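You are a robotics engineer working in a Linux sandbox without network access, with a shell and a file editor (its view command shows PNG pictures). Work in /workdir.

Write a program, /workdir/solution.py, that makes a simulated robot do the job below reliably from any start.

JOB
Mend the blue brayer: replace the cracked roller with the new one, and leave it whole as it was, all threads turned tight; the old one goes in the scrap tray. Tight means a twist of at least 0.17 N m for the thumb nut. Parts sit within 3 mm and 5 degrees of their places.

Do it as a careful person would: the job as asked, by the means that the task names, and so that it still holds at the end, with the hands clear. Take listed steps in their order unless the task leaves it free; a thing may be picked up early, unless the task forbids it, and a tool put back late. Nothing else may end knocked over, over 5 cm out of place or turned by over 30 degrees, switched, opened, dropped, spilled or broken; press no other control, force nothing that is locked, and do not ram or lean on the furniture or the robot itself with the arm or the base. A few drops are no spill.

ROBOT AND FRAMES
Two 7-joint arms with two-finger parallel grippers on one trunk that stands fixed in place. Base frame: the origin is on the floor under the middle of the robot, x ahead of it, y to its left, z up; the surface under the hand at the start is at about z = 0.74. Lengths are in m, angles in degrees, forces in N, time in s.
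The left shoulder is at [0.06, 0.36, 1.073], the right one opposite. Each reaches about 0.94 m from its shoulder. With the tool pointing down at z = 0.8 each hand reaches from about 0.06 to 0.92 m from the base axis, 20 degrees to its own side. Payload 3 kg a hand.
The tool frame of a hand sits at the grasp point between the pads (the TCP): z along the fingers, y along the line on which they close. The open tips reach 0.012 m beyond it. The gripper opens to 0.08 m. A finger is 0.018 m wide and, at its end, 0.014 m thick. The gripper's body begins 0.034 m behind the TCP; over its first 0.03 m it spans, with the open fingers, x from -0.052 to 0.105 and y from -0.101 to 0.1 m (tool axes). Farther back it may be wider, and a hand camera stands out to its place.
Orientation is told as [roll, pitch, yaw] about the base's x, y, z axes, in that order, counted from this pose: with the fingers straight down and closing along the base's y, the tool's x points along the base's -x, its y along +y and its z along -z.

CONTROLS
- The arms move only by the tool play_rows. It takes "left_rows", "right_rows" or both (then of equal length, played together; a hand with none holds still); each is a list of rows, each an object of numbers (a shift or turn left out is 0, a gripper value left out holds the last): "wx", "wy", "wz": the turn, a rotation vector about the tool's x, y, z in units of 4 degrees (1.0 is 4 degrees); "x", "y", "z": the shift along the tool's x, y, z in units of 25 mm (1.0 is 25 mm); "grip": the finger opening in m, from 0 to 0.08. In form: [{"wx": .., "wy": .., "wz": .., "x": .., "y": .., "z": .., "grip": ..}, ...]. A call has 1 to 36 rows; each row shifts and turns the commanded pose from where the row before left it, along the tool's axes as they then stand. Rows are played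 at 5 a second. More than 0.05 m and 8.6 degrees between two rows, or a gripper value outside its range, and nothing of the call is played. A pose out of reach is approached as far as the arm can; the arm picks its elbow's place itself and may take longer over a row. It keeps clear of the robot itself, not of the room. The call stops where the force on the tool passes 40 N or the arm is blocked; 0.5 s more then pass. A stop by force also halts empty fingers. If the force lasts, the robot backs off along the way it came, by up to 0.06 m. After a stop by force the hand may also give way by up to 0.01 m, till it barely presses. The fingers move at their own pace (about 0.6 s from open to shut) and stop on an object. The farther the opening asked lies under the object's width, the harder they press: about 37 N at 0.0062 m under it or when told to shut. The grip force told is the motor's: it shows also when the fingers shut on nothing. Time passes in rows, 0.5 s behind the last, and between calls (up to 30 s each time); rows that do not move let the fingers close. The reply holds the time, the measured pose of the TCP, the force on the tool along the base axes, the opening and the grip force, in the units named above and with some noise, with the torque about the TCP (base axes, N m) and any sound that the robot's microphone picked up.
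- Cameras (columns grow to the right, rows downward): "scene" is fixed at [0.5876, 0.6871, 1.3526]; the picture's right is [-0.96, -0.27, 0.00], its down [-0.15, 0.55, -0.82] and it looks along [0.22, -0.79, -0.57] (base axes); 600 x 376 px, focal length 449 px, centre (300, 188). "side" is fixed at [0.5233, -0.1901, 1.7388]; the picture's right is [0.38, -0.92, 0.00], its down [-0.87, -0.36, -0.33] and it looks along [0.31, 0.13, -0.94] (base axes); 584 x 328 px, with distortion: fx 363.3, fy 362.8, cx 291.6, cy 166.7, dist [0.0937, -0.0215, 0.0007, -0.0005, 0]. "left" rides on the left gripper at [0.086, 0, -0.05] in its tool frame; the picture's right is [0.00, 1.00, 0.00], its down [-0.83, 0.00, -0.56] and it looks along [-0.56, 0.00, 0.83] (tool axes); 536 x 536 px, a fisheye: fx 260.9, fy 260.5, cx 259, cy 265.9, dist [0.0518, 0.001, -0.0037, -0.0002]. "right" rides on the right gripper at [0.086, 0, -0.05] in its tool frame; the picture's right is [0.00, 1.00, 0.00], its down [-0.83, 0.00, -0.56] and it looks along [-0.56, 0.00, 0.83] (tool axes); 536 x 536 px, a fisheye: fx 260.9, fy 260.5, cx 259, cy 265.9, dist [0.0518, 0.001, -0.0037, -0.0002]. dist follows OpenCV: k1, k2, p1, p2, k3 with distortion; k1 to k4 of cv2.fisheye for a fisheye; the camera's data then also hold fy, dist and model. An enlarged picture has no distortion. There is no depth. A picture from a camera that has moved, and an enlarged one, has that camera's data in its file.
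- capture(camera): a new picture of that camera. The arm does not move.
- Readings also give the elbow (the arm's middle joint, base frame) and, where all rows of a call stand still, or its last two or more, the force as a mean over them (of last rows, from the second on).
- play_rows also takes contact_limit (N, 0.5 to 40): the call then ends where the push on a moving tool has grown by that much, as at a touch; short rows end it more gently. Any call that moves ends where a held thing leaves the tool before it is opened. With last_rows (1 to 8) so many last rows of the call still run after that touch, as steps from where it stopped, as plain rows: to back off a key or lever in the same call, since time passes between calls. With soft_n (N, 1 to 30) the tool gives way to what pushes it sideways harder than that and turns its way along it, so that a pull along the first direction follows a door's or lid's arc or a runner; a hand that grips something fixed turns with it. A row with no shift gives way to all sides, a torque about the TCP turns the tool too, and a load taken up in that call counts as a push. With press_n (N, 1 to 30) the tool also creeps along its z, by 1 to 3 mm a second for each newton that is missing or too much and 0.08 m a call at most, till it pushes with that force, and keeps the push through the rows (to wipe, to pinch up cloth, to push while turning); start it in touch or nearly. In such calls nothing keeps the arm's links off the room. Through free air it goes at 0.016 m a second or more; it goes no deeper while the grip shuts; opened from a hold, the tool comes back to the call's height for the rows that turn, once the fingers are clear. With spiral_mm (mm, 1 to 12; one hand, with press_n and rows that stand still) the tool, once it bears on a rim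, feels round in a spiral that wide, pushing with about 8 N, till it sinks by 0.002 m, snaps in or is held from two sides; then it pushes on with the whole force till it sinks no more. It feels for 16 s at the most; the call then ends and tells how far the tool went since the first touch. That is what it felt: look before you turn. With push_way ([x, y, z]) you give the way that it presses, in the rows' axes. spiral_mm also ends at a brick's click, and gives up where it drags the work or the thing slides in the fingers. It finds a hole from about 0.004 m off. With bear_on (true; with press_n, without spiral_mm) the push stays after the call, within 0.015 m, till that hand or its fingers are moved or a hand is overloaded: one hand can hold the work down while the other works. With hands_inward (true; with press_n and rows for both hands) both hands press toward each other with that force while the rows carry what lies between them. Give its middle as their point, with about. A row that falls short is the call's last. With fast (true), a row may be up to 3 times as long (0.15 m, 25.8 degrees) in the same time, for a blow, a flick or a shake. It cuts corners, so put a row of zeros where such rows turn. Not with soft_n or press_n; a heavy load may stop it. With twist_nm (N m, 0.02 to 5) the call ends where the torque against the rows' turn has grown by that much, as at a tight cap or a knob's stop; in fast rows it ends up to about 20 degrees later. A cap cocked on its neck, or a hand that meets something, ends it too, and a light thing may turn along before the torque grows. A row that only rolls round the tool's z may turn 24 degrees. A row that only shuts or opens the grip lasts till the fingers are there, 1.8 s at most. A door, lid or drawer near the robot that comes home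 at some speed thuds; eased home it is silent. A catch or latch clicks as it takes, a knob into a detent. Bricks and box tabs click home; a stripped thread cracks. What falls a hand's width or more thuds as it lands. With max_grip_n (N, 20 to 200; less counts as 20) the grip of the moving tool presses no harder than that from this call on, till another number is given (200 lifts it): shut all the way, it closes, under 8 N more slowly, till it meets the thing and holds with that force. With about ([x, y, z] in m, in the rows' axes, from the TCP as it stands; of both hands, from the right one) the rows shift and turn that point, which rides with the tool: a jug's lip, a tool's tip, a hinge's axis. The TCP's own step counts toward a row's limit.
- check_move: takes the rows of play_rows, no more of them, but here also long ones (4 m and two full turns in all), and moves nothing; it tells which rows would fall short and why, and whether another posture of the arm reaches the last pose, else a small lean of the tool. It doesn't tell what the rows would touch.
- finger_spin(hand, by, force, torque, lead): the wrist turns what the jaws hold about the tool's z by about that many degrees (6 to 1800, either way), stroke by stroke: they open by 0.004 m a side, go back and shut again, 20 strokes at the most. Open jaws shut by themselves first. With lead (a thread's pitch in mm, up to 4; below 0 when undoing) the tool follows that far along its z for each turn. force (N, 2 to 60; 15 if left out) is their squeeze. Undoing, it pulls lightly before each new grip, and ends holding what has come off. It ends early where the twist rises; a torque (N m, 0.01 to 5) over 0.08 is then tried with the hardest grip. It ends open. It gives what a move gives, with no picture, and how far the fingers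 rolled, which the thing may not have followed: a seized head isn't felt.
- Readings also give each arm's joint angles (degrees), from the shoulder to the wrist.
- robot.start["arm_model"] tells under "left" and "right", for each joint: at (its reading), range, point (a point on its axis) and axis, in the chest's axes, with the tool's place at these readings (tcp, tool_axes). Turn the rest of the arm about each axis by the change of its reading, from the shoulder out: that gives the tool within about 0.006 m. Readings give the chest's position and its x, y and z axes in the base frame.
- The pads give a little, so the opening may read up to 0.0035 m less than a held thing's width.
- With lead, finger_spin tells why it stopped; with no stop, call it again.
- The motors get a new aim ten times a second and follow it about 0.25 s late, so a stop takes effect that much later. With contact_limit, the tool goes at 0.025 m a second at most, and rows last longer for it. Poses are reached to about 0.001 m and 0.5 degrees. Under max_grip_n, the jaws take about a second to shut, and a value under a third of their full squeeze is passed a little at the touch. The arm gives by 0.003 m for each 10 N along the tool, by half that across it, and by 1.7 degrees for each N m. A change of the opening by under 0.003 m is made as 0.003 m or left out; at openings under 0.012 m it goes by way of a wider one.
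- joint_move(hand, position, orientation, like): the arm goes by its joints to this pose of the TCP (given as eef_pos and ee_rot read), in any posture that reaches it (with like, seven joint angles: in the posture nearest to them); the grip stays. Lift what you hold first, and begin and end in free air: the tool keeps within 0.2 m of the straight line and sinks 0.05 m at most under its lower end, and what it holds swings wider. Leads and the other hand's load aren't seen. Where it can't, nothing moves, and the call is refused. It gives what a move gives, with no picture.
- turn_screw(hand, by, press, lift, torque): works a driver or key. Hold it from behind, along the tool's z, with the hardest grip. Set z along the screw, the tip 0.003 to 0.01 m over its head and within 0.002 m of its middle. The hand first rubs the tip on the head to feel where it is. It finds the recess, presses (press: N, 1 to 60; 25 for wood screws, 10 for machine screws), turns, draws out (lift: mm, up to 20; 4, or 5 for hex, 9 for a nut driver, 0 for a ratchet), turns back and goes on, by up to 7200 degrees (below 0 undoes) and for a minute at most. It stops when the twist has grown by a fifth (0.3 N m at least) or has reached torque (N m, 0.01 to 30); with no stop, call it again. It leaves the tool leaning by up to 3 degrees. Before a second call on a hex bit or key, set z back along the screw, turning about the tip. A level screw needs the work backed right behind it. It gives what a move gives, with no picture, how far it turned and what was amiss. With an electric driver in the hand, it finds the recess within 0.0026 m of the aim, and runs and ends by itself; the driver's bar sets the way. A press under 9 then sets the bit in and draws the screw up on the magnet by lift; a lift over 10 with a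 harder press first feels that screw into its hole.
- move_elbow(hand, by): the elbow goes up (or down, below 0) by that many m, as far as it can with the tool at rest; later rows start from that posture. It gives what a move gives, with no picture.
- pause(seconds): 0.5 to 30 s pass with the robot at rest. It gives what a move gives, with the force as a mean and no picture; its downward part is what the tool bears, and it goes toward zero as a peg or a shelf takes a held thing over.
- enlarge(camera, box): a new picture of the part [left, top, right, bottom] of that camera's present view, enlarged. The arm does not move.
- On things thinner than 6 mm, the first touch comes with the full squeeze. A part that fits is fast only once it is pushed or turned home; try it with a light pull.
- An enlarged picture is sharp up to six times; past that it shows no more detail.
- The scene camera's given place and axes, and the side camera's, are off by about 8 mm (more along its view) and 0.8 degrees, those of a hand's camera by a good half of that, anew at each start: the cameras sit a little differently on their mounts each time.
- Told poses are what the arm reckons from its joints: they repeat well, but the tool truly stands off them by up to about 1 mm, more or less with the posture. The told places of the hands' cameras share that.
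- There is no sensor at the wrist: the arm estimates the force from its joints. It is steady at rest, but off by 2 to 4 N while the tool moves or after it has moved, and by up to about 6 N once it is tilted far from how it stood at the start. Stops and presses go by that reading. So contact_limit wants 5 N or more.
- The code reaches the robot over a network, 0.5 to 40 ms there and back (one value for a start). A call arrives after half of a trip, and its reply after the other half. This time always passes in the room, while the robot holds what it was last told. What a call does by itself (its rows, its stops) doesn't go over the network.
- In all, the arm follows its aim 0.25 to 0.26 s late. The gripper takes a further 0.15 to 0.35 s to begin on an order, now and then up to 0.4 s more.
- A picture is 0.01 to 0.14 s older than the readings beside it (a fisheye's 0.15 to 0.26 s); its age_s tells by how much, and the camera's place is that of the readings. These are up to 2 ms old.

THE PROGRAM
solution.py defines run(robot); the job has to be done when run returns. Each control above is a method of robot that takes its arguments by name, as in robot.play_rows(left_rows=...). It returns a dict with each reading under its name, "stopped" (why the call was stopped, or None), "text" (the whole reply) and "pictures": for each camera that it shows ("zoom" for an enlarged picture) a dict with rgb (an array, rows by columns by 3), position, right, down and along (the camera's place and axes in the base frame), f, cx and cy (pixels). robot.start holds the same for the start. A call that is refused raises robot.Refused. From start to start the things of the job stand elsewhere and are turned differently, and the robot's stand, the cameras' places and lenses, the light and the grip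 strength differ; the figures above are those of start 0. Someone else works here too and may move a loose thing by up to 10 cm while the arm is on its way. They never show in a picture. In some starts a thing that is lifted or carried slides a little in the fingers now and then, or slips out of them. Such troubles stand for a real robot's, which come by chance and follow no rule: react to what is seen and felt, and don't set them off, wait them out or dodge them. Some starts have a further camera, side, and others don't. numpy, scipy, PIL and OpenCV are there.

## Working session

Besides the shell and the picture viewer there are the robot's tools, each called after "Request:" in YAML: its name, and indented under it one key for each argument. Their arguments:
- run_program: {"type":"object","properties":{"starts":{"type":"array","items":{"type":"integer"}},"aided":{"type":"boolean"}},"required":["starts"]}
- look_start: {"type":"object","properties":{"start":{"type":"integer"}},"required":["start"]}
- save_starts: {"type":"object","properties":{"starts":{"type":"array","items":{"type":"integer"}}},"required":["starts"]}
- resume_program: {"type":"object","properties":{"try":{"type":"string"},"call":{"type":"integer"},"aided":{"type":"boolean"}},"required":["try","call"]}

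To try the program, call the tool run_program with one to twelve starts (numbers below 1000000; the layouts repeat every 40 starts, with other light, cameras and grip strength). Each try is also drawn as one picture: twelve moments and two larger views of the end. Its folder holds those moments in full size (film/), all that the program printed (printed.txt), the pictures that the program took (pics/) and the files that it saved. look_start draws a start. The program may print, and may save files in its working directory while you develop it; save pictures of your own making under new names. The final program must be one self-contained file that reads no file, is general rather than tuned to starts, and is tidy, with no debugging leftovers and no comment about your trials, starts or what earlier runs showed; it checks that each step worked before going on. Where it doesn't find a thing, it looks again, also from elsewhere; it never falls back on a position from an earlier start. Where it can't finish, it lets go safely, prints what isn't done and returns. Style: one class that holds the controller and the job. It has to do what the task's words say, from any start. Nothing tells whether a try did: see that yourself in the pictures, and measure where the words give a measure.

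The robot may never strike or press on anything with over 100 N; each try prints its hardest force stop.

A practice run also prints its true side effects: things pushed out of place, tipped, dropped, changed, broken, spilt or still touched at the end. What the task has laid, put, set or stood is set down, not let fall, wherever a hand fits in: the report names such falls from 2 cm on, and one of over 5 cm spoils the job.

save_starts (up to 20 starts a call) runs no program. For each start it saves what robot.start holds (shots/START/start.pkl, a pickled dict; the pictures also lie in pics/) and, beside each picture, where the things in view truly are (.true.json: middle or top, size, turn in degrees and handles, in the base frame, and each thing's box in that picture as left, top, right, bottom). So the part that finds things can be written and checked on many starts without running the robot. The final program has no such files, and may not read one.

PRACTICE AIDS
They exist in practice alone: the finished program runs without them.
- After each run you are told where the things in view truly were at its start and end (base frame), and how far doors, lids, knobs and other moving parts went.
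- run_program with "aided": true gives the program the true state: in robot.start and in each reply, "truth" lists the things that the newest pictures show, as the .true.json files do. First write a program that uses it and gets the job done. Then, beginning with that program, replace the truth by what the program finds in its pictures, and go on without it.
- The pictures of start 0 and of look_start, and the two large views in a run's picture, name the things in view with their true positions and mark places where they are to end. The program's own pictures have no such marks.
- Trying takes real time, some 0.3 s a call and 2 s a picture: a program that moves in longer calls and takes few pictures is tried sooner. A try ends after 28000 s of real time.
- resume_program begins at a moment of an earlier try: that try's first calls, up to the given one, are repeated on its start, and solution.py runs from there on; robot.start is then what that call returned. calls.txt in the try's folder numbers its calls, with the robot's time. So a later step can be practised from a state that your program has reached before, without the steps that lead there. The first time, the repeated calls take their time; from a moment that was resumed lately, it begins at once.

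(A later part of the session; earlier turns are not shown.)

```bash
cd /workdir/src; cat parts.py plan.py debug.py
```

```text
from geo import *

# ---------------------------------------------------------------- the hand and the things on the table

HAND_SOLIDS = [box(-21, 21, -102, 102, -110, -33), box(-53, -29, -18, 18, -83, -45), rod(2, -270, -110, 47)]
HAND = shape(HAND_SOLIDS + [box(76, 113, -18, 18, -87, -48), box(21, 76, -18, 18, -100, -70)], pitch=0.008)


@functools.lru_cache(maxsize=None)
def jaws(millimetres):
    """The two fingers at this opening."""
    half, solids = millimetres / 2, []
    for side in (-1, 1):
        solids += [box(-10, 10, side * half, side * (half + 15), -12, 12.5),
                   box(-11, 11, side * (half + 4), side * (half + 28), -34, -10)]
    return shape(solids, pitch=0.005)


# The brayer's axes: the origin on the table midway between the studs, x along the roller, y along the handle.
FRAME = [box(-65, 65, -12.6, 12.6, 22, 36), *pair(53.3, 65, -37.4, -12.6, 17, 36),
         *pair(53.3, 65, -46.3, -37.4, 17, 27), *pair(53.3, 65, -57.5, -46.3, 17, 36),
         *pair(53.5, 64.7, -56.5, -45, 0, 17), *pair(53.5, 64.7, 0.3, 11, 0, 22),
         rod(2, 36, 51.8, 3, -50), rod(2, 36, 51.8, 3, 50), rod(1, 12.6, 30.7, 8, 0, 27.4)]
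HANDLE = [rod(1, 30.7, 142, 13.7, 0, 27.4)]
ROLLER = shape([rod(0, -49.5, 49.5, 21.9), rod(0, -51, 51, 20.5), rod(0, -64, 64, 3.4)])
KEEPER = shape([box(-64.8, 64.8, -12.7, 12.4, 0, 5.1), *pair(53.3, 64.8, -56.7, -12.7, 0, 5.1),
                box(-12.9, 12.9, -10.4, 2.6, 5.1, 19.7)], [rod(2, 0, 5.1, 3.4, -50), rod(2, 0, 5.1, 3.4, 50)])
NUT = shape([rod(2, 6.5, 15, 12.75), rod(2, 15, 16, 11.7), rod(2, 0, 6.5, 8.4)], [rod(2, 0, 16, 3.3)], 0.0012)
CRADLE = shape([box(-65, 65, -63, 63, 0, 6), *pair(53.3, 65, -63, 63, 6, 27), *pair(53.3, 65, -63, -44.5, 27, 36),
                *pair(53.3, 65, -35.5, 35.5, 27, 36), *pair(53.3, 65, 44.5, 63, 27, 36)])
TRAY = shape([box(-88, 88, -58, 58, 0, 4), *pair(87, 90, -57, 57, 0, 30), box(-87, 87, 57, 60, 0, 30),
              box(-87, 87, -60, -57, 0, 30)], pitch=0.004)
BOARD = shape([box(0, 2, -210, 210, 0, 297)], pitch=0.005)

ROLLER_RADIUS = 0.0219
HANDLE_WIDTH = 0.0278
HOLD = pose((0, 0.12, 0.0195)) @ turn("x", -20) @ upright((0, 0, 0), -90)     # the left tool, deep over the handle
HOLD_LOOK = upright((0, 0.09, 0.105), -90)                                    # and where it looks before that
NUT_LEVEL = 0.022           # height of the right tool over a nut's seat while it turns the nut
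STROKE = 120                # degrees that a nut is turned between two grips
FREE_RISE = 0.006           # a nut that has left its thread rests this high over its seat
STROKES_TO_FREE = 19
LYING = (4, 4, 0, 0, 0, 3)  # how far off, in mm and degrees, a first find of something flat on the table may be


def grip(point, yaw, lean, depth):
    """A tool pose in a part's axes that stops short of the point by depth, leaning about its closing line."""
    return backed(upright(point, yaw) @ turn("y", lean), depth)


def patch(weight, solid):
    """Points on a flat box and just round it, weighted so that they sum up how its colour stands out."""
    wide = solid.half > 0
    inner = np.stack(np.meshgrid(*[np.linspace(-h, h, 7) if h else [0.0] for h in solid.half]), -1).reshape(-1, 3)
    border = inner[np.any(np.abs(inner[:, wide]) > 0.99 * solid.half[wide], axis=1)]
    outer = border / np.maximum(solid.half, 1e-9) * (solid.half + 0.012)
    weights = np.r_[np.full(len(inner), weight / len(inner)), np.full(len(outer), -weight / len(outer))]
    return np.c_[solid.mid + np.r_[0.85 * inner, outer], weights]


def thing(name, part, bulk=None, tint=1.0, patches=(), period=360, rest=np.eye(4), spins=(np.eye(4),),
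          slack=LYING, lies=(), **more):
    """Something on the table.

    part is the outline that pictures show, bulk what is to be kept clear of, tint how much bluer than the table its
    patches are. It lies in the pose rest, looks alike after period degrees, and is as good after any of its spins.
    A part that has fallen may have come to rest in any of its lies (yaw, roll and pitch), the likeliest first;
    it is sought first round the point where it was lost.
    """
    return SimpleNamespace(name=name, part=part, bulk=shape(bulk or part.solids, pitch=0.006), tint=tint, period=period,
                           patches=np.concatenate([np.zeros((0, 4)), *(patch(*p) for p in patches)]), rest=rest,
                           spins=spins, slack=slack, lies=lies, place=None, mounted=False, fallen=False,
                           lost=np.array([0.75, 0, TABLE]), room=0.0015, **more)


def roller(name, tint):
    """The first grips are those that also suit the brayer, where the hand leans away from the bar."""
    return thing(name, ROLLER, tint=tint, patches=[(1, box(-51, 51, -22, 22, 0, 0))], period=180,
                 rest=pose((0, 0, ROLLER_RADIUS)), slack=(4, 4, 4, 0, 3, 3), width=0.043, opening=0.056,
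                 lies=[(0, 0, 0), (0, 0, -18), (0, 0, 18)], fallen_slack=(4, 4, 5, 0, 7, 4),
                 spins=[turn("x", roll) @ turn("z", yaw) for roll in (0, -6, 6, -12, 12, -19, 19, -27, 27) for yaw in (0, 180)],
                 grips=[grip((x, 0, 0), 0, lean, 0.006) for lean in (0, -15, 15, -24, 30, 40) for x in (0, -0.02, 0.02, -0.036, 0.036)],
                 seat=pose((0, -0.042, 0.031)), seat_spin=turn("x", 25), seat_grips=3, hovers=(0.034, 0.013), sunk=0.0025)


def lug_grips(height):
    return [grip((0, -0.004, height + 0.0125), yaw, lean, 0.008) for lean in (0, -18, 18, 35) for yaw in (90, 270)]


WHOLE_GRIPS = lug_grips(0.036)      # on the brayer: by the keeper's lug while that is fast, else by the handle's root
OPENED_GRIPS = [grip((0, 0.045, 0.0274), yaw, lean, 0.003) for lean in (0, -18, 18) for yaw in (90, 270)]
ON_ROLLER = [grip((0, 0, ROLLER_RADIUS + abs(lean) / 6500), 0, lean, 0.012) for lean in (0, -22, 22, 35)]     # tips on its top
AXLE_OPENING = 0.016
AXLE_GRIPS = [grip((math.copysign(0.068, lean), 0, 0.0055), 0, lean, 0) for lean in (26, 32, 38, 46, -29)]


# Grips on a nut that is not upright, each with the tilt at which the hand, leaning right back, can lay it down again.
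TIPPINGS = [(grip((0, 0, height), 0, lean, depth), -24 - lean)
            for lean, height, depth in ((-45, 0.011, 0.0085), (-75, 0.011, 0.007), (-132, 0, 0.0035), (-180, 0.011, 0.01))]


def keeper():
    return thing("keeper plate", KEEPER, tint=0.18, width=0.0253, opening=0.036, grips=lug_grips(0),
                 lies=[(0, 0, 0), (0, 18, 0), (0, -18, 0), (0, 0, 15), (0, 0, -15)], fallen_slack=(4, 4, 5, 7, 7, 4),
                 patches=[(0.6, box(-65, 65, -12, 12, 5, 5)), *((0.2, arm) for arm in pair(54, 64, -56, -26, 5, 5))],
                 seat=pose((0, 0, 0.036)), seat_spin=np.eye(4), seat_grips=1, hovers=(0.026, 0.0185), sunk=0.0025)


def nut(name, x, first_yaw):
    """first_yaw is where a stroke begins, in the brayer's axes, so that the right hand stays clear of the left."""
    return thing(name, NUT, tint=-0.3, patches=[(1, box(-9, 9, -9, 9, 12, 12))], period=1, width=0.024, opening=0.036,
                 slack=(4, 4, 0, 0, 0, 0), tight_rise=0.0, fallen_slack=(3, 3, 3, 3, 7, 8),
                 lies=[(yaw, 0, pitch) for pitch, step in ((0, 360), (180, 360), (49, 30), (90, 30), (22, 60))
                       for yaw in range(0, 360, step)],
                 spins=[turn("z", yaw) for yaw in range(0, 360, 30)], first_yaw=first_yaw,
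                 grips=[grip((0, 0, 0.011), 0, lean, depth) for lean, depth in ((0, 0.0105), (-15, 0.008), (30, 0.008))],
                 seat=pose((x, 0, 0.041)), seat_spin=turn("z", 90), seat_grips=1, hovers=(0.02, 0.013), sunk=0.008)


def toppled(item, place):
    return item.part is NUT and place[2, 2] < math.cos(math.radians(20))


def brayer():
    """Its height seems uncertain till the cameras are calibrated on it."""
    return thing("brayer", shape(FRAME), slack=(4, 4, 5, 0, 0, 3), tint=0.18, width=0.026, opening=0.036,
                 patches=[(0.5, box(-65, 65, -64, 6, 36, 36)), (-0.3, box(-11, 11, 50, 140, 27, 27)),
                          *((-0.15, top) for top in pair(40, 60, -10, 10, 52, 52))])


def fixtures():
    return (thing("instruction board", BOARD, [box(-3, 40, -225, 225, -10, 305)], 0.15,
                  [(1, box(0, 0, -210, 210, 0, 40))], rest=turn("y", 27), slack=(4, 15, 3, 1, 0.5, 2)),
            thing("scrap tray", TRAY, tint=-0.25, patches=[(1, box(-90, 90, -60, 60, 15, 15))], period=180),
            thing("roller cradle", CRADLE, period=180))
from parts import *

# ---------------------------------------------------------------- the arms

SIDE = {"left": 1, "right": -1}
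OTHER = {"left": "right", "right": "left"}
SHOULDER = {hand: np.array([0.06, 0.36 * side, 1.073]) for hand, side in SIDE.items()}
REST = {hand: upright((0.62, 0.48 * side, 0.95), 0) for hand, side in SIDE.items()}
POSTURE = [-12, 12, 0, 118, 0, 48, -12]        # the joints at rest, with the elbow straight up
LOOKOUTS = {hand: [upright((x, y * side, z), yaw * side) for x, y, z, yaw in (
    (0.70, 0.20, 1.0, 0), (0.66, 0.40, 0.98, 15), (0.72, 0.03, 0.99, -20), (0.62, 0.25, 0.93, 0), (0.72, 0.28, 0.93, -70))]
    for hand, side in SIDE.items()}
OUTLOOKS = {hand: [upright((0.6, y * side, 1.03), -15 * side) @ turn("y", -30) for y in (0.14, 0.3)]
            for hand, side in SIDE.items()}          # the hand leans back, so that its camera shows the whole board
HOVER = 0.045               # the hand takes its last look this far from a grip
TRIES = 6

# A way to handle a part: grip is the tool's pose in the part's axes, tool its pose in the room.
Way = collections.namedtuple("Way", "hand grip cost tool", defaults=(None,))
by_cost = operator.attrgetter("cost")


def middle_yaw(hand, point):
    """The yaw at which the wrist is midway between its stops."""
    way = point - SHOULDER[hand]
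    return math.degrees(math.atan2(way[1], way[0])) - 45 * SIDE[hand]


def lean_and_yaw(hand, tool):
    """The tool's lean as a rotation vector, and its yaw counted within the wrist's range."""
    up = -tool[:3, 2]
    sine = math.hypot(up[0], up[1])
    lean = np.array([-up[1], up[0], 0]) * math.atan2(sine, up[2]) / max(sine, 1e-9)
    yaw, middle = math.degrees(math.atan2(-tool[1, 0] - tool[0, 1], tool[1, 1] - tool[0, 0])), middle_yaw(hand, tool[:3, 3])
    return lean, middle + wrap(yaw - middle)


def wrist(hand, tool):
    """Where the forearm ends."""
    bend = backed(tool, 0.207)[:3, 3]
    across = SHOULDER[hand] - bend - ((SHOULDER[hand] - bend) @ tool[:3, 2]) * tool[:3, 2]
    return bend + 0.088 * across / np.linalg.norm(across)


def stretch(hand, tool):
    return math.dist(SHOULDER[hand], wrist(hand, tool))


def arms_apart(tools, spare):
    """Whether, seen from above, each forearm stays as far from the other hand as the robot demands."""
    for hand in SIDE:
        forearm = np.linspace(wrist(hand, tools[hand]), SHOULDER[hand], 20)
        if np.linalg.norm((forearm - backed(tools[OTHER[hand]], 0.16)[:3, 3])[:, :2], axis=1).min() < 0.198 + spare:
            return False
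    return True


def reaches(hand, tool, spare=0.0):
    return stretch(hand, tool) < 0.697 - spare and abs(lean_and_yaw(hand, tool)[1] - middle_yaw(hand, tool[:3, 3])) < 145


def awkwardness(hand, tool):
    lean, yaw = lean_and_yaw(hand, tool)
    return (0.6 * np.linalg.norm(lean) + abs(yaw - middle_yaw(hand, tool[:3, 3]) - 45 * SIDE[hand]) / 1500
            + 10 * max(stretch(hand, tool) - 0.675, 0))


def plain_ways(hands, grips):
    return [Way(hand, g, 5 * abs(g[0, 3])) for hand in hands for g in grips]


def seat_ways(part):
    """The ways in which the right hand can fit a part."""
    return plain_ways(["right"], part.grips[:part.seat_grips])


def line(hand, a, b, step):
    """Tool poses from a, not included, straight to b, no two farther apart than one row may take."""
    (lean0, yaw0), (lean1, yaw1) = lean_and_yaw(hand, a), lean_and_yaw(hand, b)
    swing = abs(yaw1 - yaw0) + math.degrees(np.linalg.norm(lean1 - lean0))
    count = max(1, math.ceil(max(apart(a, b)[0] / step, swing / 8) - 1e-6))
    return [pose(a[:3, 3] + t * (b[:3, 3] - a[:3, 3]), Rotation.from_rotvec(lean0 + t * (lean1 - lean0)).as_matrix())
            @ upright((0, 0, 0), yaw0 + t * (yaw1 - yaw0)) for t in np.arange(1, count + 1) / count]


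def row(a, b):
    step = offset(a, b)
    return dict(zip(("x", "y", "z", "wx", "wy", "wz"), np.r_[step[:3] / 0.025, np.degrees(step[3:]) / 4].tolist()))


def rolls(degrees, step=24):
    """Rows that add so many degrees to the yaw of an upright tool."""
    count = math.ceil(abs(degrees) / step)
    return [{"wz": -degrees / count / 4} for _ in range(count)]


def hand_bodies(tool, opening):
    return [(HAND, tool), (jaws(round(1000 * opening)), tool)]


def lowest(bodies):
    """Height of the lowest point of these placed shapes over the table."""
    return min((body.points @ at[2, :3]).min() + at[2, 3] for body, at in bodies) - TABLE


def least_gap(bodies, others):
    return min((gap_between(*body, *other) for body in bodies for other in others), default=0.04)
from main import *
import pickle,base64,time,traceback,sys
np.set_printoptions(suppress=True,precision=1,linewidth=220)
SEED=0; CHAOS=None; STRESS={}; UPTO=None; RESUME=None; SAVE=True; LOG=None
def show(p): return '-' if p is None else '%s%s'%(np.round(p[:3,3]*1000,1),np.round(Rotation.from_matrix(p[:3,:3]).as_euler('xyz',degrees=True),1))
_fit=fit; FITS=[]
def fit(views,part,place,slack,pivot=None):
    out=_fit(views,part,place,slack,pivot); FITS.append((place,slack,pivot,*out)); return out
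class Logged(Mender):
    n=0; depth=0; k=0
    def say(s,*a): print('%4d %6.1f'%(s.n,s.readings['time_s'])+' '*s.depth,*a,file=LOG,flush=True)
    def call(s,control,**a):
        if control=='joint_move': s.say('joint_move',a['hand'],s.readings[a['hand']+'_joint angles'])
        rep=super().call(control,**a); s.n+=1
        if control=='joint_move': s.say('   ->',rep['stopped'],s.readings[a['hand']+'_joint angles'],s.readings[a['hand']+'_eef_pos'])
        extra=[l for l in rep['text'].split('\n') if l.strip() and 'joints allow' not in l and 'stops so far' not in l and l.split(':')[0].split('_')[0] not in('left','right','time','chest position','chest axes','left joints','right joints')]
        if control=='play_rows' and (rep['stopped'] or extra):
            s.say('!',{k:v for k,v in a.items() if 'rows' not in k},rep['stopped'],[e[:200] for e in extra],'F',rep['right_contact_force'],rep['left_contact_force'],'T',rep['right_ft_torque'])
        return rep
    def follow(s,hand,goal):
        if CHAOS and s.load and s.load.name.split()[-1] in CHAOS and s.drops.get(s.load.name,0)<CHAOS[s.load.name.split()[-1]] and s.rng.random()<.8:
            s.drops[s.load.name]=s.drops.get(s.load.name,0)+1
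            path=[s.tool(hand)]
            for g in s.route(hand,goal): path+=line(hand,path[-1],g,.016)
            rows=[row(a,b) for a,b in zip(path,path[1:])]; k=int(s.rng.integers(2,len(rows)+1)) if len(rows)>2 else len(rows)
            rows=rows[:k+2]; rows[k-1]['grip']=s.load.width+.008
            s.play(hand,rows); s.say('INJECTED slip',k,len(path),show(s.load.place)); s.play(hand,[{'z':-1}]); s.play(hand,[{'grip':0}])
            return False
        return super().follow(hand,goal)
    def truth(s,item):
        name={'brayer':'brayer frame','instruction board':'leaflet'}.get(item.name,item.name.replace('near ','').replace('far ',''))
        T=[t for t in s.readings.get('truth',[]) if t['name']==name and 'centre' in t]
        if not T or item.place is None: return ''
        c={'brayer frame':(0,.042,.026),'keeper plate':(0,-.022,.010),'thumb nut':(0,0,.008),'scrap tray':(0,0,.015),'roller cradle':(0,0,.018)}.get(name,(0,0,0))
        p=carry(item.place,c) if name!='leaflet' else carry(item.place@turn('y',-27),(.0965,0,.13))
        t=min(T,key=lambda t:np.linalg.norm(p-t['centre']))
        return 'err%s yaw %.1f/%s tilt %s'%(np.round((p-t['centre'])*1000,1),yaw_of(item.place),t['yaw'],t['tilt'])
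    def keep(s,views,item,tag,extra=None):
        if not SAVE or not views: return
        s.k+=1; name='v%03d_%d_%s_%s'%(s.k,s.n,item.name.replace(' ',''),tag)
        pickle.dump(dict(views=[dict(lens={k:v for k,v in v.lens.items() if k!='rgb'},jpg=cv2.imencode('.jpg',v.rgb,[1,96])[1],camera=v.camera,screens=v.screens,fingers=v.fingers) for v in views],
            part=item.part,name=item.name,fits=list(FITS),place=item.place,truth=s.readings.get('truth'),extra=extra),open(name+'.pkl','wb'))
    def match(s,views,item,slack,pivot=None):
        before=item.place; FITS.clear(); ok=super().match(views,item,slack,pivot)
        st=offset(before,item.place)
        s.say('match',item.name,len(views),ok,'share',[round(f[-1],2) for f in FITS],'step',np.r_[st[:3]*1000,np.degrees(st[3:])],s.truth(item)); s.keep(views,item,'match'); return ok
    def spot(s,hand,view,plan,item):
        FITS.clear(); t=time.process_time(); ok=super().spot(hand,view,plan,item)
        s.say('spot',hand,item.name,ok,show(item.place),s.truth(item),'cpu %.1f'%(time.process_time()-t),sorted([round(f[-1],2) for f in FITS])[::-1][:8]); s.keep([view],item,'spot',s.table); return ok
    def look(s,hand,points):
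        views=super().look(hand,points); s.looks=getattr(s,'looks',[])+[views]; s.looks=s.looks[-6:]; return views
    def spot_fallen(s,hand,view,plan,item):
        s.looks=[]; ok=super().spot_fallen(hand,view,plan,item); s.keep([view]+sum(s.looks,[]),item,'fallen',dict(table=s.table,obstacles=s.obstacles(item),lost=item.lost,sizes=[len(l) for l in s.looks])); return ok
    def best_lie(s,views,item,place):
        p,sh=super().best_lie(views,item,place); keep=item.place; item.place=p
        s.say('lie',item.name,len(views),'share %.2f'%sh,None if p is None else (np.round(carry(p,item.part.bounds.mid)*1000),'tilt %.0f'%math.degrees(math.acos(np.clip(p[2,2],-1,1)))),s.truth(item)); item.place=keep
        FITS.clear()
        if keep is not None: s.keep(views,item,'lie',dict(table=s.table,obstacles=s.obstacles(item),found=p))
        return p,sh
    def stress(s,item,count):
        s.release_brayer()
        for k in range(count):
            s.say('------------ DROP',k,item.name); n=s.n; t0=s.readings['time_s']; R=s.rng
            try:
                for _ in range(5):
                    if s.load or s.take(item,s.ways(item,item.place,plain_ways(['right'],item.grips))[0]): break
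                for _ in range(500):
                    u=R.random(); g=1 if item.part is NUT else 1.6
                    p=carry(s.brayer.place,(R.uniform(-.08,.07)*g,R.uniform(-.08*g,.02),0)) if u<.55 else (s.cradle if u<.65 and s.cradle.place is not None else s.new if u<.75 and item is not s.new else s.brayer).place[:3,3]+R.uniform(-.12,.12,3)*(1,1,0)
                    lean=R.choice([0,0,15,30,45,-20]) if item.part is NUT else R.choice([0,0,10])
                    t=upright((*p[:2],TABLE+.03),R.uniform(-40,120))@turn('y',lean)
                    if p[0]<s.table['front']+.085*g or p[1]>.12 or not reaches('right',raised(t,.06),.02) or not reaches('right',t,.02): continue
                    for lift in np.arange(0,.1,.004):
                        B=hand_bodies(raised(t,lift),item.opening)+[(item.bulk,raised(t,lift)@s.grasp)]
                        if lowest(B)>.009 and least_gap(B,s.obstacles(item))>.008: break
                    else: continue
                    t=raised(t,lift+(R.uniform(0,.015) if item.part is NUT else 0))
                    if math.dist(t[:2,3],s.board.place[:2,3])>.1 and least_gap(B,[(s.board.bulk,s.board.place)])>.039: break
                if not s.travel('right',t): s.say('NATURAL slip')
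                else:
                    v=R.normal(size=2)*.3; s.play('right',[{'grip':item.width+.008,'x':v[0]*.5,'y':v[1]*.2}]); s.say('INJECTED',show(s.load.place)); s.play('right',[{'z':-.4}])
                s.retrieve(); first=s.truth(item)
                s.set_aside(item,seat_ways(item) if item is not s.old else plain_ways(['right'],item.grips))
                s.say('RESULT ok',item.name,'first:',first,'| end:',s.truth(item),'calls',s.n-n,'time %.0f'%(s.readings['time_s']-t0))
            except Exception:
                s.say('RESULT FAIL',item.name,traceback.format_exc().strip().split('\n')[-1],[(t['centre'],t['tilt']) for t in s.readings.get('truth',[]) if t['name'] in item.name]); traceback.print_exc(file=LOG); raise
    def calibrate(s,hand):
        FITS.clear(); ok=super().calibrate(hand); s.say('calib',hand,ok,show(s.correction[hand]),[round(f[-1],2) for f in FITS],s.truth(s.brayer),s.table); return ok
    def steer(s,hand,goal):
        n=s.n; super().steer(hand,goal); st=offset(goal,s.tool(hand))
        if np.linalg.norm(st[:3])>.0006: s.say('steer miss',s.n-n,np.r_[st[:3]*1000,np.degrees(st[3:])])
    def state(s):
        return dict(n=s.n,places=[i.place for i in s.things],mounted=[i.mounted for i in s.things],extra=[{k:v for k,v in vars(i).items() if k in('tight_rise',)} for i in s.things],
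            lens={h:{**l,'rgb':np.zeros((l['rgb'].shape[0],1,0))} for h,l in s.lens.items()},readings={k:v for k,v in s.readings.items() if k not in('pictures','arm_model','truth')},
            **{k:getattr(s,k) for k in('eye','correction','table','steadied','home','bench')})
    def restore(s,d):
        for i,m,e in zip(s.things,d['mounted'],d['extra']): i.mounted=m; vars(i).update(e)
        s.brayer.place=d['places'][s.things.index(s.brayer) if 0 else 2]; s.mount(s.old,s.old.mounted)
        for i,p in zip(s.things,d['places']): i.place=p
        for k in('n','lens','eye','correction','table','steadied','home','bench'): setattr(s,k,d[k])
        s.readings={**d['readings'],**s.readings}
    def run(s):
        steps=[s.look_round,s.steady_brayer]
        for p in s.nuts: steps.append(lambda p=p:(s.unscrew(p),s.set_aside(p,seat_ways(p))))
        steps+=[lambda:(s.steady_brayer(),s.set_aside(s.keeper,seat_ways(s.keeper)),s.release_brayer()),s.scrap_old_roller,s.steady_brayer]
        for p in (s.new,s.keeper,*s.nuts): steps.append(lambda p=p:s.bring(p))
        steps+=[s.release_brayer,s.put_brayer_back]
        first=0; s.drops={}; s.rng=np.random.default_rng(int(s.readings['pictures']['left']['rgb'].sum()) if 'left' in s.readings.get('pictures',{}) else SEED)
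        if RESUME: first,d=pickle.loads(base64.b64decode(RESUME)); s.restore(d)
        try:
            for i in range(first,UPTO or len(steps)):
                pickle.dump((i,s.state()),open('state%02d.pkl'%i,'wb')); s.say('=========== STEP',i,'cpu %.0f'%time.process_time(),s.readings['left_joint angles'],s.readings['right_joint angles']); steps[i]()
                for name,count in STRESS.get(i,()): s.stress({'nut':s.nuts[0],'keeper':s.keeper,'new':s.new}[name],count)
            pickle.dump((i+1,s.state()),open('state%02d.pkl'%(i+1),'wb')); s.say('ALL DONE'); print('done')
        except Exception: s.say('FAILED'); traceback.print_exc(file=LOG); print('FAILED step',i,'call',s.n,traceback.format_exc().strip().split('\n')[-1])
        s.depth=0
        if not UPTO: s.withdraw()
def brief(a):
    if isinstance(a,np.ndarray) and a.shape==(4,4): return show(a)
    if isinstance(a,Way): return 'Way(%s,%s)'%(a.hand,show(a.tool) if a.tool is not None else '')
    if isinstance(a,(list,tuple)): return '[%s]'%','.join(map(brief,a[:2]))
    if isinstance(a,(float,np.floating)): return '%.4f'%a
    return getattr(a,'name',None) or ('' if isinstance(a,(dict,SimpleNamespace)) else str(a))
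def traced(name,enter):
    def f(s,*a,**k):
        if enter: s.say(name,*map(brief,a))
        s.depth+=1
        try: out=getattr(Mender,name)(s,*a,**k)
        finally: s.depth-=1
        if not enter: s.say(name,*map(brief,a[:2]),'->',brief(out),'gaps',s.gap('left'),s.gap('right'),'F',s.readings['right_contact_force'])
        elif out is not None: s.say(name,'->',brief(out))
        return out
    setattr(Logged,name,f)
for name in 'take lay scrap set_aside bring insert unscrew screw_down find retrieve shift_roller roll drag look_closely reach_nut tip_up'.split(): traced(name,True)
for name in 'choose_bench ease close_on seated nut_rise lift_off turn_down'.split(): traced(name,False)
def run(robot):
    global LOG
    LOG=open('log.txt','w'); Logged(robot).run(); LOG.close()
```

```bash
cd /workdir/src; cat geo.py fit.py find.py
```

```text
"""Mends the brayer: swaps its cracked roller for the new one and puts the old one in the scrap tray.

The left hand steadies the brayer by its handle while the right one works on it. Things are found in the hand
cameras' pictures by their colours and outlines, and are looked at again just before each grip and each fitting.
Places are 4 x 4 matrices in the base frame, in m; the sizes of parts are given in mm.
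"""
import collections
import functools
import itertools
import math
import operator
from types import SimpleNamespace

import cv2
import numpy as np
from numpy.linalg import inv as inverse
from scipy.ndimage import maximum_filter, maximum_filter1d, minimum_filter, uniform_filter1d
from scipy.optimize import least_squares
from scipy.spatial.transform import Rotation

TABLE = 0.74
DOWN = np.diag([-1.0, 1.0, -1.0])       # tool axes when roll, pitch and yaw are all zero
CORNERS = np.array([(x, y, z) for x in (-1, 1) for y in (-1, 1) for z in (-1, 1)])


# ---------------------------------------------------------------- poses

def pose(position=(0, 0, 0), axes=np.eye(3)):
    out = np.eye(4)
    out[:3, :3], out[:3, 3] = axes, position
    return out


def turn(axis, degrees):
    return pose(axes=Rotation.from_euler(axis, degrees, degrees=True).as_matrix())


def flat(x, y, yaw, z=TABLE):
    return pose((x, y, z)) @ turn("z", yaw)


def upright(position, yaw):
    """A tool pose with the fingers straight down."""
    return pose(position) @ turn("z", yaw) @ pose(axes=DOWN)


def raised(a, height):
    return pose((0, 0, height)) @ a


def sliding(about, shift):
    """The motion on the table by x and y with a turn by yaw about the place of a pose."""
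    return pose(about[:3, 3]) @ flat(*shift, 0) @ pose(-about[:3, 3])


def backed(tool, length):
    return tool @ pose((0, 0, -length))


def carry(a, points):
    return np.asarray(points, float) @ a[:3, :3].T + a[:3, 3]


def nudge(a, step):
    """The pose shifted and turned along its own axes (three lengths, a rotation vector)."""
    return a @ pose(step[:3], Rotation.from_rotvec(step[3:]).as_matrix())


def offset(a, b):
    """The step that nudge needs to get from a to b."""
    d = inverse(a) @ b
    return np.r_[d[:3, 3], Rotation.from_matrix(d[:3, :3]).as_rotvec()]


def apart(a, b):
    """How far two poses differ, in m and in degrees."""
    step = offset(a, b)
    return np.linalg.norm(step[:3]), math.degrees(np.linalg.norm(step[3:]))


def yaw_of(a):
    return math.degrees(math.atan2(a[1, 0], a[0, 0]))


def wrap(degrees):
    return (degrees + 180) % 360 - 180


# ---------------------------------------------------------------- shapes made of boxes and rods

def box(x0, x1, y0, y1, z0, z1, axis=None):
    lo, hi = np.minimum([x0, y0, z0], [x1, y1, z1]), np.maximum([x0, y0, z0], [x1, y1, z1])
    return SimpleNamespace(mid=(lo + hi) / 2000, half=(hi - lo) / 2000, axis=axis)


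def rod(axis, start, end, radius, a=0.0, b=0.0):
    """A cylinder along the axis 0, 1 or 2; a and b are its other two coordinates."""
    spans = [(a - radius, a + radius), (b - radius, b + radius)]
    spans.insert(axis, (start, end))
    return box(*spans[0], *spans[1], *spans[2], axis=axis)


def pair(x0, x1, *rest):
    return [box(x0, x1, *rest), box(-x0, -x1, *rest)]


def shifted(solids, place):
    return [SimpleNamespace(mid=s.mid + place[:3, 3], half=s.half, axis=s.axis) for s in solids]


def distance(solids, points):
    """Signed distance from each point to the nearest solid."""
    best = np.full(points.shape[:-1], np.inf)
    for s in solids:
        rel = np.abs(points - s.mid)
        if s.axis is None:
            gaps = rel - s.half
        else:
            i, j = (s.axis + 1) % 3, (s.axis + 2) % 3
            gaps = np.stack([rel[..., s.axis] - s.half[s.axis], np.hypot(rel[..., i], rel[..., j]) - s.half[i]], -1)
        best = np.minimum(best, np.linalg.norm(np.maximum(gaps, 0), axis=-1) + np.minimum(gaps.max(-1), 0))
    return best


def hidden(solids, points, eye):
    """Which points have a solid between them and the eye."""
    ray = eye - points
    ray = np.where(np.abs(ray) < 1e-9, 1e-9, ray)
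    out = np.zeros(len(points), bool)
    for s in solids:
        rel = points - s.mid
        t0, t1 = (-s.half - rel) / ray, (s.half - rel) / ray
        enter, leave = np.minimum(t0, t1).max(1), np.maximum(t0, t1).min(1)
        if s.axis is not None:
            across = [(s.axis + 1) % 3, (s.axis + 2) % 3]
            p, d = rel[:, across], ray[:, across]
            a, b = (d * d).sum(1), (p * d).sum(1)
            disc = b * b - a * ((p * p).sum(1) - s.half[across[0]] ** 2)
            root = np.sqrt(np.maximum(disc, 0))
            enter, leave = np.maximum(enter, (-b - root) / a), np.minimum(leave, (-b + root) / a)
        out |= (leave > np.maximum(enter, 0)) & (enter < 1)
    return out


def rim(s, side, pitch):
    """Points round one end of a rod, with the two directions that lead out of it there."""
    i, j = (s.axis + 1) % 3, (s.axis + 2) % 3
    angles = np.linspace(0, 2 * np.pi, max(12, int(2 * np.pi * s.half[i] / pitch)), endpoint=False)
    radial = np.outer(np.cos(angles), np.eye(3)[i]) + np.outer(np.sin(angles), np.eye(3)[j])
    axial = np.tile(side * np.eye(3)[s.axis], (len(angles), 1))
    return s.mid + radial * s.half[i] + axial * s.half[s.axis], radial, axial


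def along(s, axis, pitch):
    count = max(1, round(2 * s.half[axis] / pitch))
    return s.mid + np.outer((np.arange(count) + 0.5) / count * 2 - 1, np.eye(3)[axis] * s.half[axis])


def shape(solids, holes=(), pitch=0.0025):
    """A rigid part: its solids, and points along its sharp outer edges and round its holes' mouths."""
    edges = []
    for s in solids:
        if s.axis is not None:
            edges += [rim(s, side, pitch) for side in (-1, 1)]
            continue
        for axis in range(3):
            line = along(s, axis, pitch)
            for a, b in ((-1, -1), (-1, 1), (1, -1), (1, 1)):
                n1, n2 = a * np.eye(3)[(axis + 1) % 3], b * np.eye(3)[(axis + 2) % 3]
                edges.append((line + (n1 + n2) * s.half, np.tile(n1, (len(line), 1)), np.tile(n2, (len(line), 1))))
    points, n1, n2 = (np.concatenate(c) for c in zip(*edges))
    free = np.all([distance(solids, points + 3e-4 * n) > 0 for n in (n1 + n2, n1 - n2, n2 - n1)], axis=0)
    edges = [(points[free], n1[free], n2[free])] + [rim(s, side, pitch / 2) for s in holes for side in (-1, 1)]
    points, n1, n2 = (np.concatenate(c) for c in zip(*edges))
    bounds = box(*1000 * np.c_[points.min(0), points.max(0)].ravel())
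    return SimpleNamespace(solids=solids, points=points, tangents=np.cross(n1, n2), outward=n1 + n2, pitch=pitch,
                           bounds=bounds, radius=np.linalg.norm(bounds.half))


def gap_between(a, at_a, b, at_b):
    """The least distance between two placed shapes; exact only where it is under 4 cm."""
    least = 0.04
    if math.dist(carry(at_a, a.bounds.mid), carry(at_b, b.bounds.mid)) > a.radius + b.radius + least:
        return least
    for one, other, relation in ((a, b, inverse(at_b) @ at_a), (b, a, inverse(at_a) @ at_b)):
        points = carry(relation, one.points)
        points = points[np.all(np.abs(points - other.bounds.mid) < other.bounds.half + least, axis=1)]
        if len(points):
            least = min(least, distance(other.solids, points).min())
    return least


def outline(part, eye):
    """The edge and silhouette points of a part that an eye (in the part's axes) can see, with tangents."""
    groups = [(part.points, part.tangents, part.outward)]
    for s in part.solids:
        if s.axis is None:
            continue
        axial = np.eye(3)[s.axis]
        to_eye = (eye - s.mid) * (1 - axial)
        span, radius = np.linalg.norm(to_eye), s.half[(s.axis + 1) % 3]
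        if span > 1.5 * radius:
            line = along(s, s.axis, part.pitch)
            for side in (-1, 1):
                n = (radius * to_eye + side * math.sqrt(span ** 2 - radius ** 2) * np.cross(axial, to_eye)) / span ** 2
                groups.append((line + radius * n, np.tile(axial, (len(line), 1)), np.tile(n, (len(line), 1))))
    points, tangents, outward = (np.concatenate(c) for c in zip(*groups))
    seen = ~hidden(part.solids, points + 1.5e-4 * outward, eye)
    return points[seen], tangents[seen]


# ---------------------------------------------------------------- pictures

def project(lens, points):
    """Pixels of points given in the camera's axes (right, down, along)."""
    x, y, z = points[..., 0], points[..., 1], points[..., 2]
    if lens.get("model") == "fisheye":
        r = np.hypot(x, y) + 1e-12
        angle = np.arctan2(r, z)
        scale = angle * np.polyval([*lens["dist"][::-1], 1], angle ** 2) / r
    else:
        scale = 1 / np.maximum(z, 1e-4)
    return np.stack([lens["cx"] + lens["f"] * x * scale, lens["cy"] + lens.get("fy", lens["f"]) * y * scale], -1)


def sample(image, pixels):
    grid = pixels.reshape(-1, pixels.shape[-2], 2).astype(np.float32)
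    out = cv2.remap(image, grid, None, cv2.INTER_LINEAR, borderMode=cv2.BORDER_REPLICATE)
    return out.reshape(*pixels.shape[:-1], *image.shape[2:])
from geo import *

DRAWS = np.random.default_rng(0).normal(size=(4000, 6)) * np.linspace(0, 1, 4000)[:, None] ** 0.2


def edge_image(rgb):
    """Brightness and two colour differences, lightly smoothed."""
    mix = np.float32([[0.33, 0.34, 0.33], [1, -1, 0], [0.5, 0.5, -1]])
    return cv2.GaussianBlur(cv2.transform((rgb.astype(np.float32) / 255) ** 0.7, mix), (0, 0), 0.8)


def in_picture(view, points):
    """Which points of the room this view shows, behind none of its screens."""
    local = carry(inverse(view.camera), points)
    pixels = project(view.lens, local)
    seen = np.all((pixels > 4) & (pixels < np.array(view.rgb.shape[1::-1]) - 5), axis=1)
    seen &= local[:, 2] > 0.52 * np.linalg.norm(local, axis=1)
    for solids, at in view.screens:
        seen[seen] = ~hidden(solids, carry(inverse(at), points[seen]), (inverse(at) @ view.camera)[:3, 3])
    return seen


def in_sight(view, part, place):
    """The part's outline points that this view shows, with their tangents, in the part's axes."""
    points, tangents = outline(part, (inverse(place) @ view.camera)[:3, 3])
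    seen = in_picture(view, carry(place, points))
    return points[seen], tangents[seen]


def trace(view, points, tangents, pivot, local):
    """Pixels and normals of an outline, pixels per metre, and its motion along the normals as the pivot is nudged."""
    def pixels_of(step, where):
        return project(view.lens, carry(inverse(view.camera) @ nudge(pivot, step) @ local, where))

    pixels = pixels_of(np.zeros(6), points)
    way = pixels_of(np.zeros(6), points + 1e-4 * tangents) - pixels
    normal = way[:, ::-1] * [1, -1] / (np.linalg.norm(way, axis=1, keepdims=True) + 1e-12)
    slope = np.stack([((pixels_of(step, points) - pixels) * normal).sum(1) for step in 1e-5 * np.eye(6)], 1) / 1e-5
    scale = view.lens["f"] / np.linalg.norm(carry(pivot @ local, points) - view.camera[:3, 3], axis=1)
    return pixels, normal, scale, slope


def edges_across(view, pixels, normal, reach):
    """For each point, the offsets and strengths of the picture's edges along its normal."""
    steps = np.arange(-reach - 2, reach + 3)
    line = pixels[:, None] + steps[:, None] * normal[:, None]
    side = normal[:, None, ::-1] * [1.5, -1.5]
    before, middle, after = (sample(view.image, line + k * side) for k in (-1, 0, 1))
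    profile = (before + middle + after) / 3
    across = np.linalg.norm(profile[:, 2:] - profile[:, :-2], axis=-1) / 2
    lengthwise = np.linalg.norm(after - before, axis=-1)[:, 2:-2] / 3
    a, b, c = across[:, :-2], across[:, 1:-1], across[:, 2:]
    peak = (b > a) & (b >= c) & (b > 2 * lengthwise)
    offsets = steps[2:-2] + np.where(peak, (a - c) / np.where(peak, 2 * (a - 2 * b + c), 1), 0)
    return offsets, peak * b ** 2 / (b ** 2 + 0.015 ** 2)


def hunt(views, part, pivot, local, slack, width):
    """A few distinct nudges within the slack that lay most of the outline on edges."""
    steps, total, count = DRAWS * slack, np.zeros(len(DRAWS)), 1
    for view in views:
        points, tangents = in_sight(view, part, pivot @ local)
        every = 1 + len(points) // 300
        if len(points) >= 8:
            pixels, normal, scale, slope = trace(view, points[::every], tangents[::every], pivot, local)
            moves = np.clip(np.round(np.einsum("dk,nk->dn", steps, slope)), -150, 150).astype(int)
            reach = np.abs(moves).max() + 1
            strength = edges_across(view, pixels, normal, reach)[1]
            near = max(1, round(0.7 * width * np.median(scale)))
            strength = uniform_filter1d(maximum_filter1d(strength, 2 * near + 1, axis=1), 2 * near + 1, axis=1)
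            total += every * strength[np.arange(len(pixels)), moves + reach].sum(1)
            count += len(points)
    merit, best = total / count - 0.004 * (DRAWS ** 2).sum(1), []
    for _ in range(3):
        best.append(steps[merit.argmax()])
        merit[np.linalg.norm((steps - best[-1]) * [1, 1, 1, 0.03, 0.03, 0.03], axis=1) < 2.5 * width] = -1
    return best


def polish(views, part, pivot, local, slack, width, step):
    """Draws the outline onto the nearest edges; gives the nudge and the share of the outline that lies on edges."""
    prior = 1 / slack ** 2
    for stage, spread in enumerate(np.geomspace(width, 0.00025, 9)):
        if stage % 5 == 0:
            shown = [(view, *in_sight(view, part, nudge(pivot, step) @ local)) for view in views]
        matrix, vector, support = np.diag(prior), -prior * step, [np.zeros(10)]
        for view, points, tangents in shown:
            if len(points) >= 8:
                pixels, normal, scale, slope = trace(view, points, tangents, nudge(pivot, step), local)
                sigma = np.maximum(spread * scale, 0.7)[:, None]
                offsets, strength = edges_across(view, pixels, normal, int(min(2.5 * sigma.max(), 40)) + 1)
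                pull = strength * np.exp(-0.5 * (offsets / sigma) ** 2)
                total = pull.sum(1)
                weight = total / (total + 0.3) / (3 * sigma[:, 0]) ** 2
                matrix = matrix + slope.T @ (slope * weight[:, None])
                vector = vector + slope.T @ ((pull * offsets).sum(1) / (total + 1e-9) * weight)
                support.append((strength * (np.abs(offsets) < 2.2 * sigma)).max(1))
        step = step + np.linalg.solve(matrix, vector)
    return step, float(np.concatenate(support).mean())


def fit(views, part, place, slack, pivot=None):
    """The place at which the part's outline best meets the pictures' edges, and the share of it that does.

    slack holds the likely errors of the given place along and about the pivot's axes, in mm and degrees.
    """
    pivot = place if pivot is None else pivot
    local = inverse(pivot) @ place
    slack = np.r_[np.array(slack[:3]) / 1000, np.radians(slack[3:])] + 1e-6
    width = np.clip(0.3 * slack[:3].max(), 0.0006, 0.002)
    starts = [np.zeros(6)] + hunt(views, part, pivot, local, slack, width)
    results = [polish(views, part, pivot, local, slack, width, step) for step in starts]
    step, share = max(results, key=lambda r: r[1] - 0.002 * ((r[0] / slack) ** 2).sum())
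    return nudge(pivot, step) @ local, share


def agree(seen, part, place, known):
    """The one place on the table, and the correction of the camera, that bring several sightings of a part to agree.

    seen holds each sighting's views and the place that they gave; known is the correction made before.
    """
    sights = []
    for views, own in seen:
        for view in views:
            points = in_sight(view, part, own)[0][::10]
            if len(points):
                sights.append((view.camera, points, carry(inverse(view.camera) @ own, points), len(views)))

    def unpack(x):
        return place @ flat(x[0] / 1000, x[1] / 1000, x[2], 0), nudge(np.eye(4), x[3:] / 1000)

    def misses(x):
        at, correction = unpack(x)
        out = [offset(np.eye(4), known @ correction) / (0.005, 0.005, 0.005, 0.01, 0.01, 0.01)]
        for camera, points, theirs, shared in sights:
            ours = carry(inverse(camera @ correction) @ at, points)
            miss = ours * (np.linalg.norm(theirs, axis=1) / np.linalg.norm(ours, axis=1))[:, None] - theirs
            out.append(miss.ravel() / 0.0003 * math.sqrt(8 / len(points) / shared))
        return np.concatenate(out)

    return unpack(least_squares(misses, np.zeros(9)).x)
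from fit import *

CELL = 0.003
GROUND = np.stack(np.meshgrid(np.arange(0.3, 1.26, CELL), np.arange(-0.72, 0.72, CELL), indexing="ij"), -1)
GROUND = np.dstack([GROUND, np.full(GROUND.shape[:2], TABLE)])


def plan_view(view):
    """The picture laid on the table: its brightness and blueness against the table's, and its edges' directions."""
    pixels = project(view.lens, carry(inverse(view.camera), GROUND))
    fine = sample(view.image, cv2.resize(pixels, None, fx=2, fy=2))
    gx, gy = (cv2.Sobel(fine, cv2.CV_32F, *order, scale=1 / 8) for order in ((0, 1), (1, 0)))
    edges = np.dstack([(gy * gy - gx * gx).sum(-1), -2 * (gx * gy).sum(-1)])
    power = np.linalg.norm(edges, axis=-1)
    edges /= (np.maximum(power, 2 * cv2.GaussianBlur(power, (0, 0), 2.5)) + 0.01 ** 2)[..., None]
    edges = cv2.resize(cv2.GaussianBlur(edges, (0, 0), 1), None, fx=0.5, fy=0.5)
    seen = in_picture(view, GROUND.reshape(-1, 3)).reshape(GROUND.shape[:2])
    colour = np.log(sample(cv2.GaussianBlur(view.rgb.astype(np.float32), (0, 0), 1.5), pixels) + 8)
    span = np.linalg.norm(GROUND - view.camera[:3, 3] - 0.2 * view.camera[:3, 2], axis=-1)[seen]
    nearby = colour[seen][span < np.percentile(span, 25)]
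    colour -= np.median(nearby[nearby.sum(1) > np.percentile(nearby.sum(1), 40)], axis=0)
    return SimpleNamespace(camera=view.camera, seen=seen, edges=edges[..., 0] + 1j * edges[..., 1],
                           light=colour.mean(-1), blue=colour[..., 2] - colour[..., 0])


def on_table(eye, points):
    """Where the lines of sight through these points meet the table."""
    return eye[:2] + (points[:, :2] - eye[:2]) * (eye[2] - TABLE) / (eye[2] - points[:, 2:])


def right_colour(view, plan, item, place):
    """Whether the picture has about the item's tint where that would be."""
    points = carry(place, item.patches[item.patches[:, 3] > 0, :3])
    cells = (on_table(plan.camera[:3, 3], points[in_picture(view, points)]) - GROUND[0, 0, :2]) / CELL
    return len(cells) > 10 and 0.3 < np.median(sample(plan.blue, cells[None, :, ::-1])) / item.tint < 2.6


def search(plan, clear, item, where, yaws, level):
    """The likeliest places of a thing that lies at this level over the table, best first, each with its score.

    Only the clear cells of the plan view count, and the thing's origin has to be in one of the cells marked in where.
    """
    eye, patches = plan.camera[:3, 3], item.patches
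    edges, tint = plan.edges * clear, np.clip(plan.blue / item.tint, -1, 1) * clear
    if len(patches):
        where = where & maximum_filter(tint > 0.6, 21)
    tile = max(8, int(0.26 * (eye[2] - TABLE) / CELL))
    cells, stride = np.argwhere(where), [where.shape[1], 1]
    turned = [(yaw, flat(0, 0, yaw, level) @ item.rest) for yaw in yaws]

    @functools.lru_cache(maxsize=None)
    def marks(way):
        points, tangents = outline(item.part, np.array(way) * 0.1)
        low = np.flatnonzero(carry(item.rest, points)[:, 2] < 0.06)
        low = low[::1 + len(low) // 200]
        return len(low), np.r_[points[low], points[low] + 1e-3 * tangents[low], patches[:, :3]]

    found = []
    for key in np.unique(cells // tile, axis=0):
        mine = cells[np.all(cells // tile == key, axis=1)]
        centre = np.round(mine.mean(0)).astype(int)
        origin = GROUND[tuple(centre)]
        for yaw, lying in turned:
            way = (eye - origin) @ lying[:3, :3]
            count, points = marks(tuple(np.round(4 * way / np.linalg.norm(way))))
            points = carry(lying, points) + origin
            scale, shadow = np.mean((eye[2] - TABLE) / (eye[2] - points[:, 2])), on_table(eye, points)
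            runs = (shadow[count:2 * count] - shadow[:count]) @ [1, 1j]
            weights = np.conj(runs ** 2) / (np.abs(runs) + 1e-9) / np.abs(runs).sum()
            shifts = np.round((mine - centre) * scale).astype(int)
            at = np.round((shadow - GROUND[0, 0, :2]) / CELL).astype(int) @ stride + (shifts @ stride)[:, None]
            score = (2 * np.einsum("sn,n", edges.take(at[:, :count], mode="clip"), weights).real
                     + np.einsum("sn,n", tint.take(at[:, 2 * count:], mode="clip"), patches[:, 3]))
            found.append((score.max(), *(origin[:2] + shifts[score.argmax()] * CELL / scale), yaw))
    kept = []
    for score, x, y, yaw in sorted(found, reverse=True):
        if len(kept) < 5 and all(math.hypot(x - k[1], y - k[2]) > 0.015 or abs(wrap(yaw - k[3])) > 20 for k in kept):
            kept.append((score, x, y, yaw))
    return [(score, flat(x, y, yaw, TABLE + level) @ item.rest) for score, x, y, yaw in kept]
```

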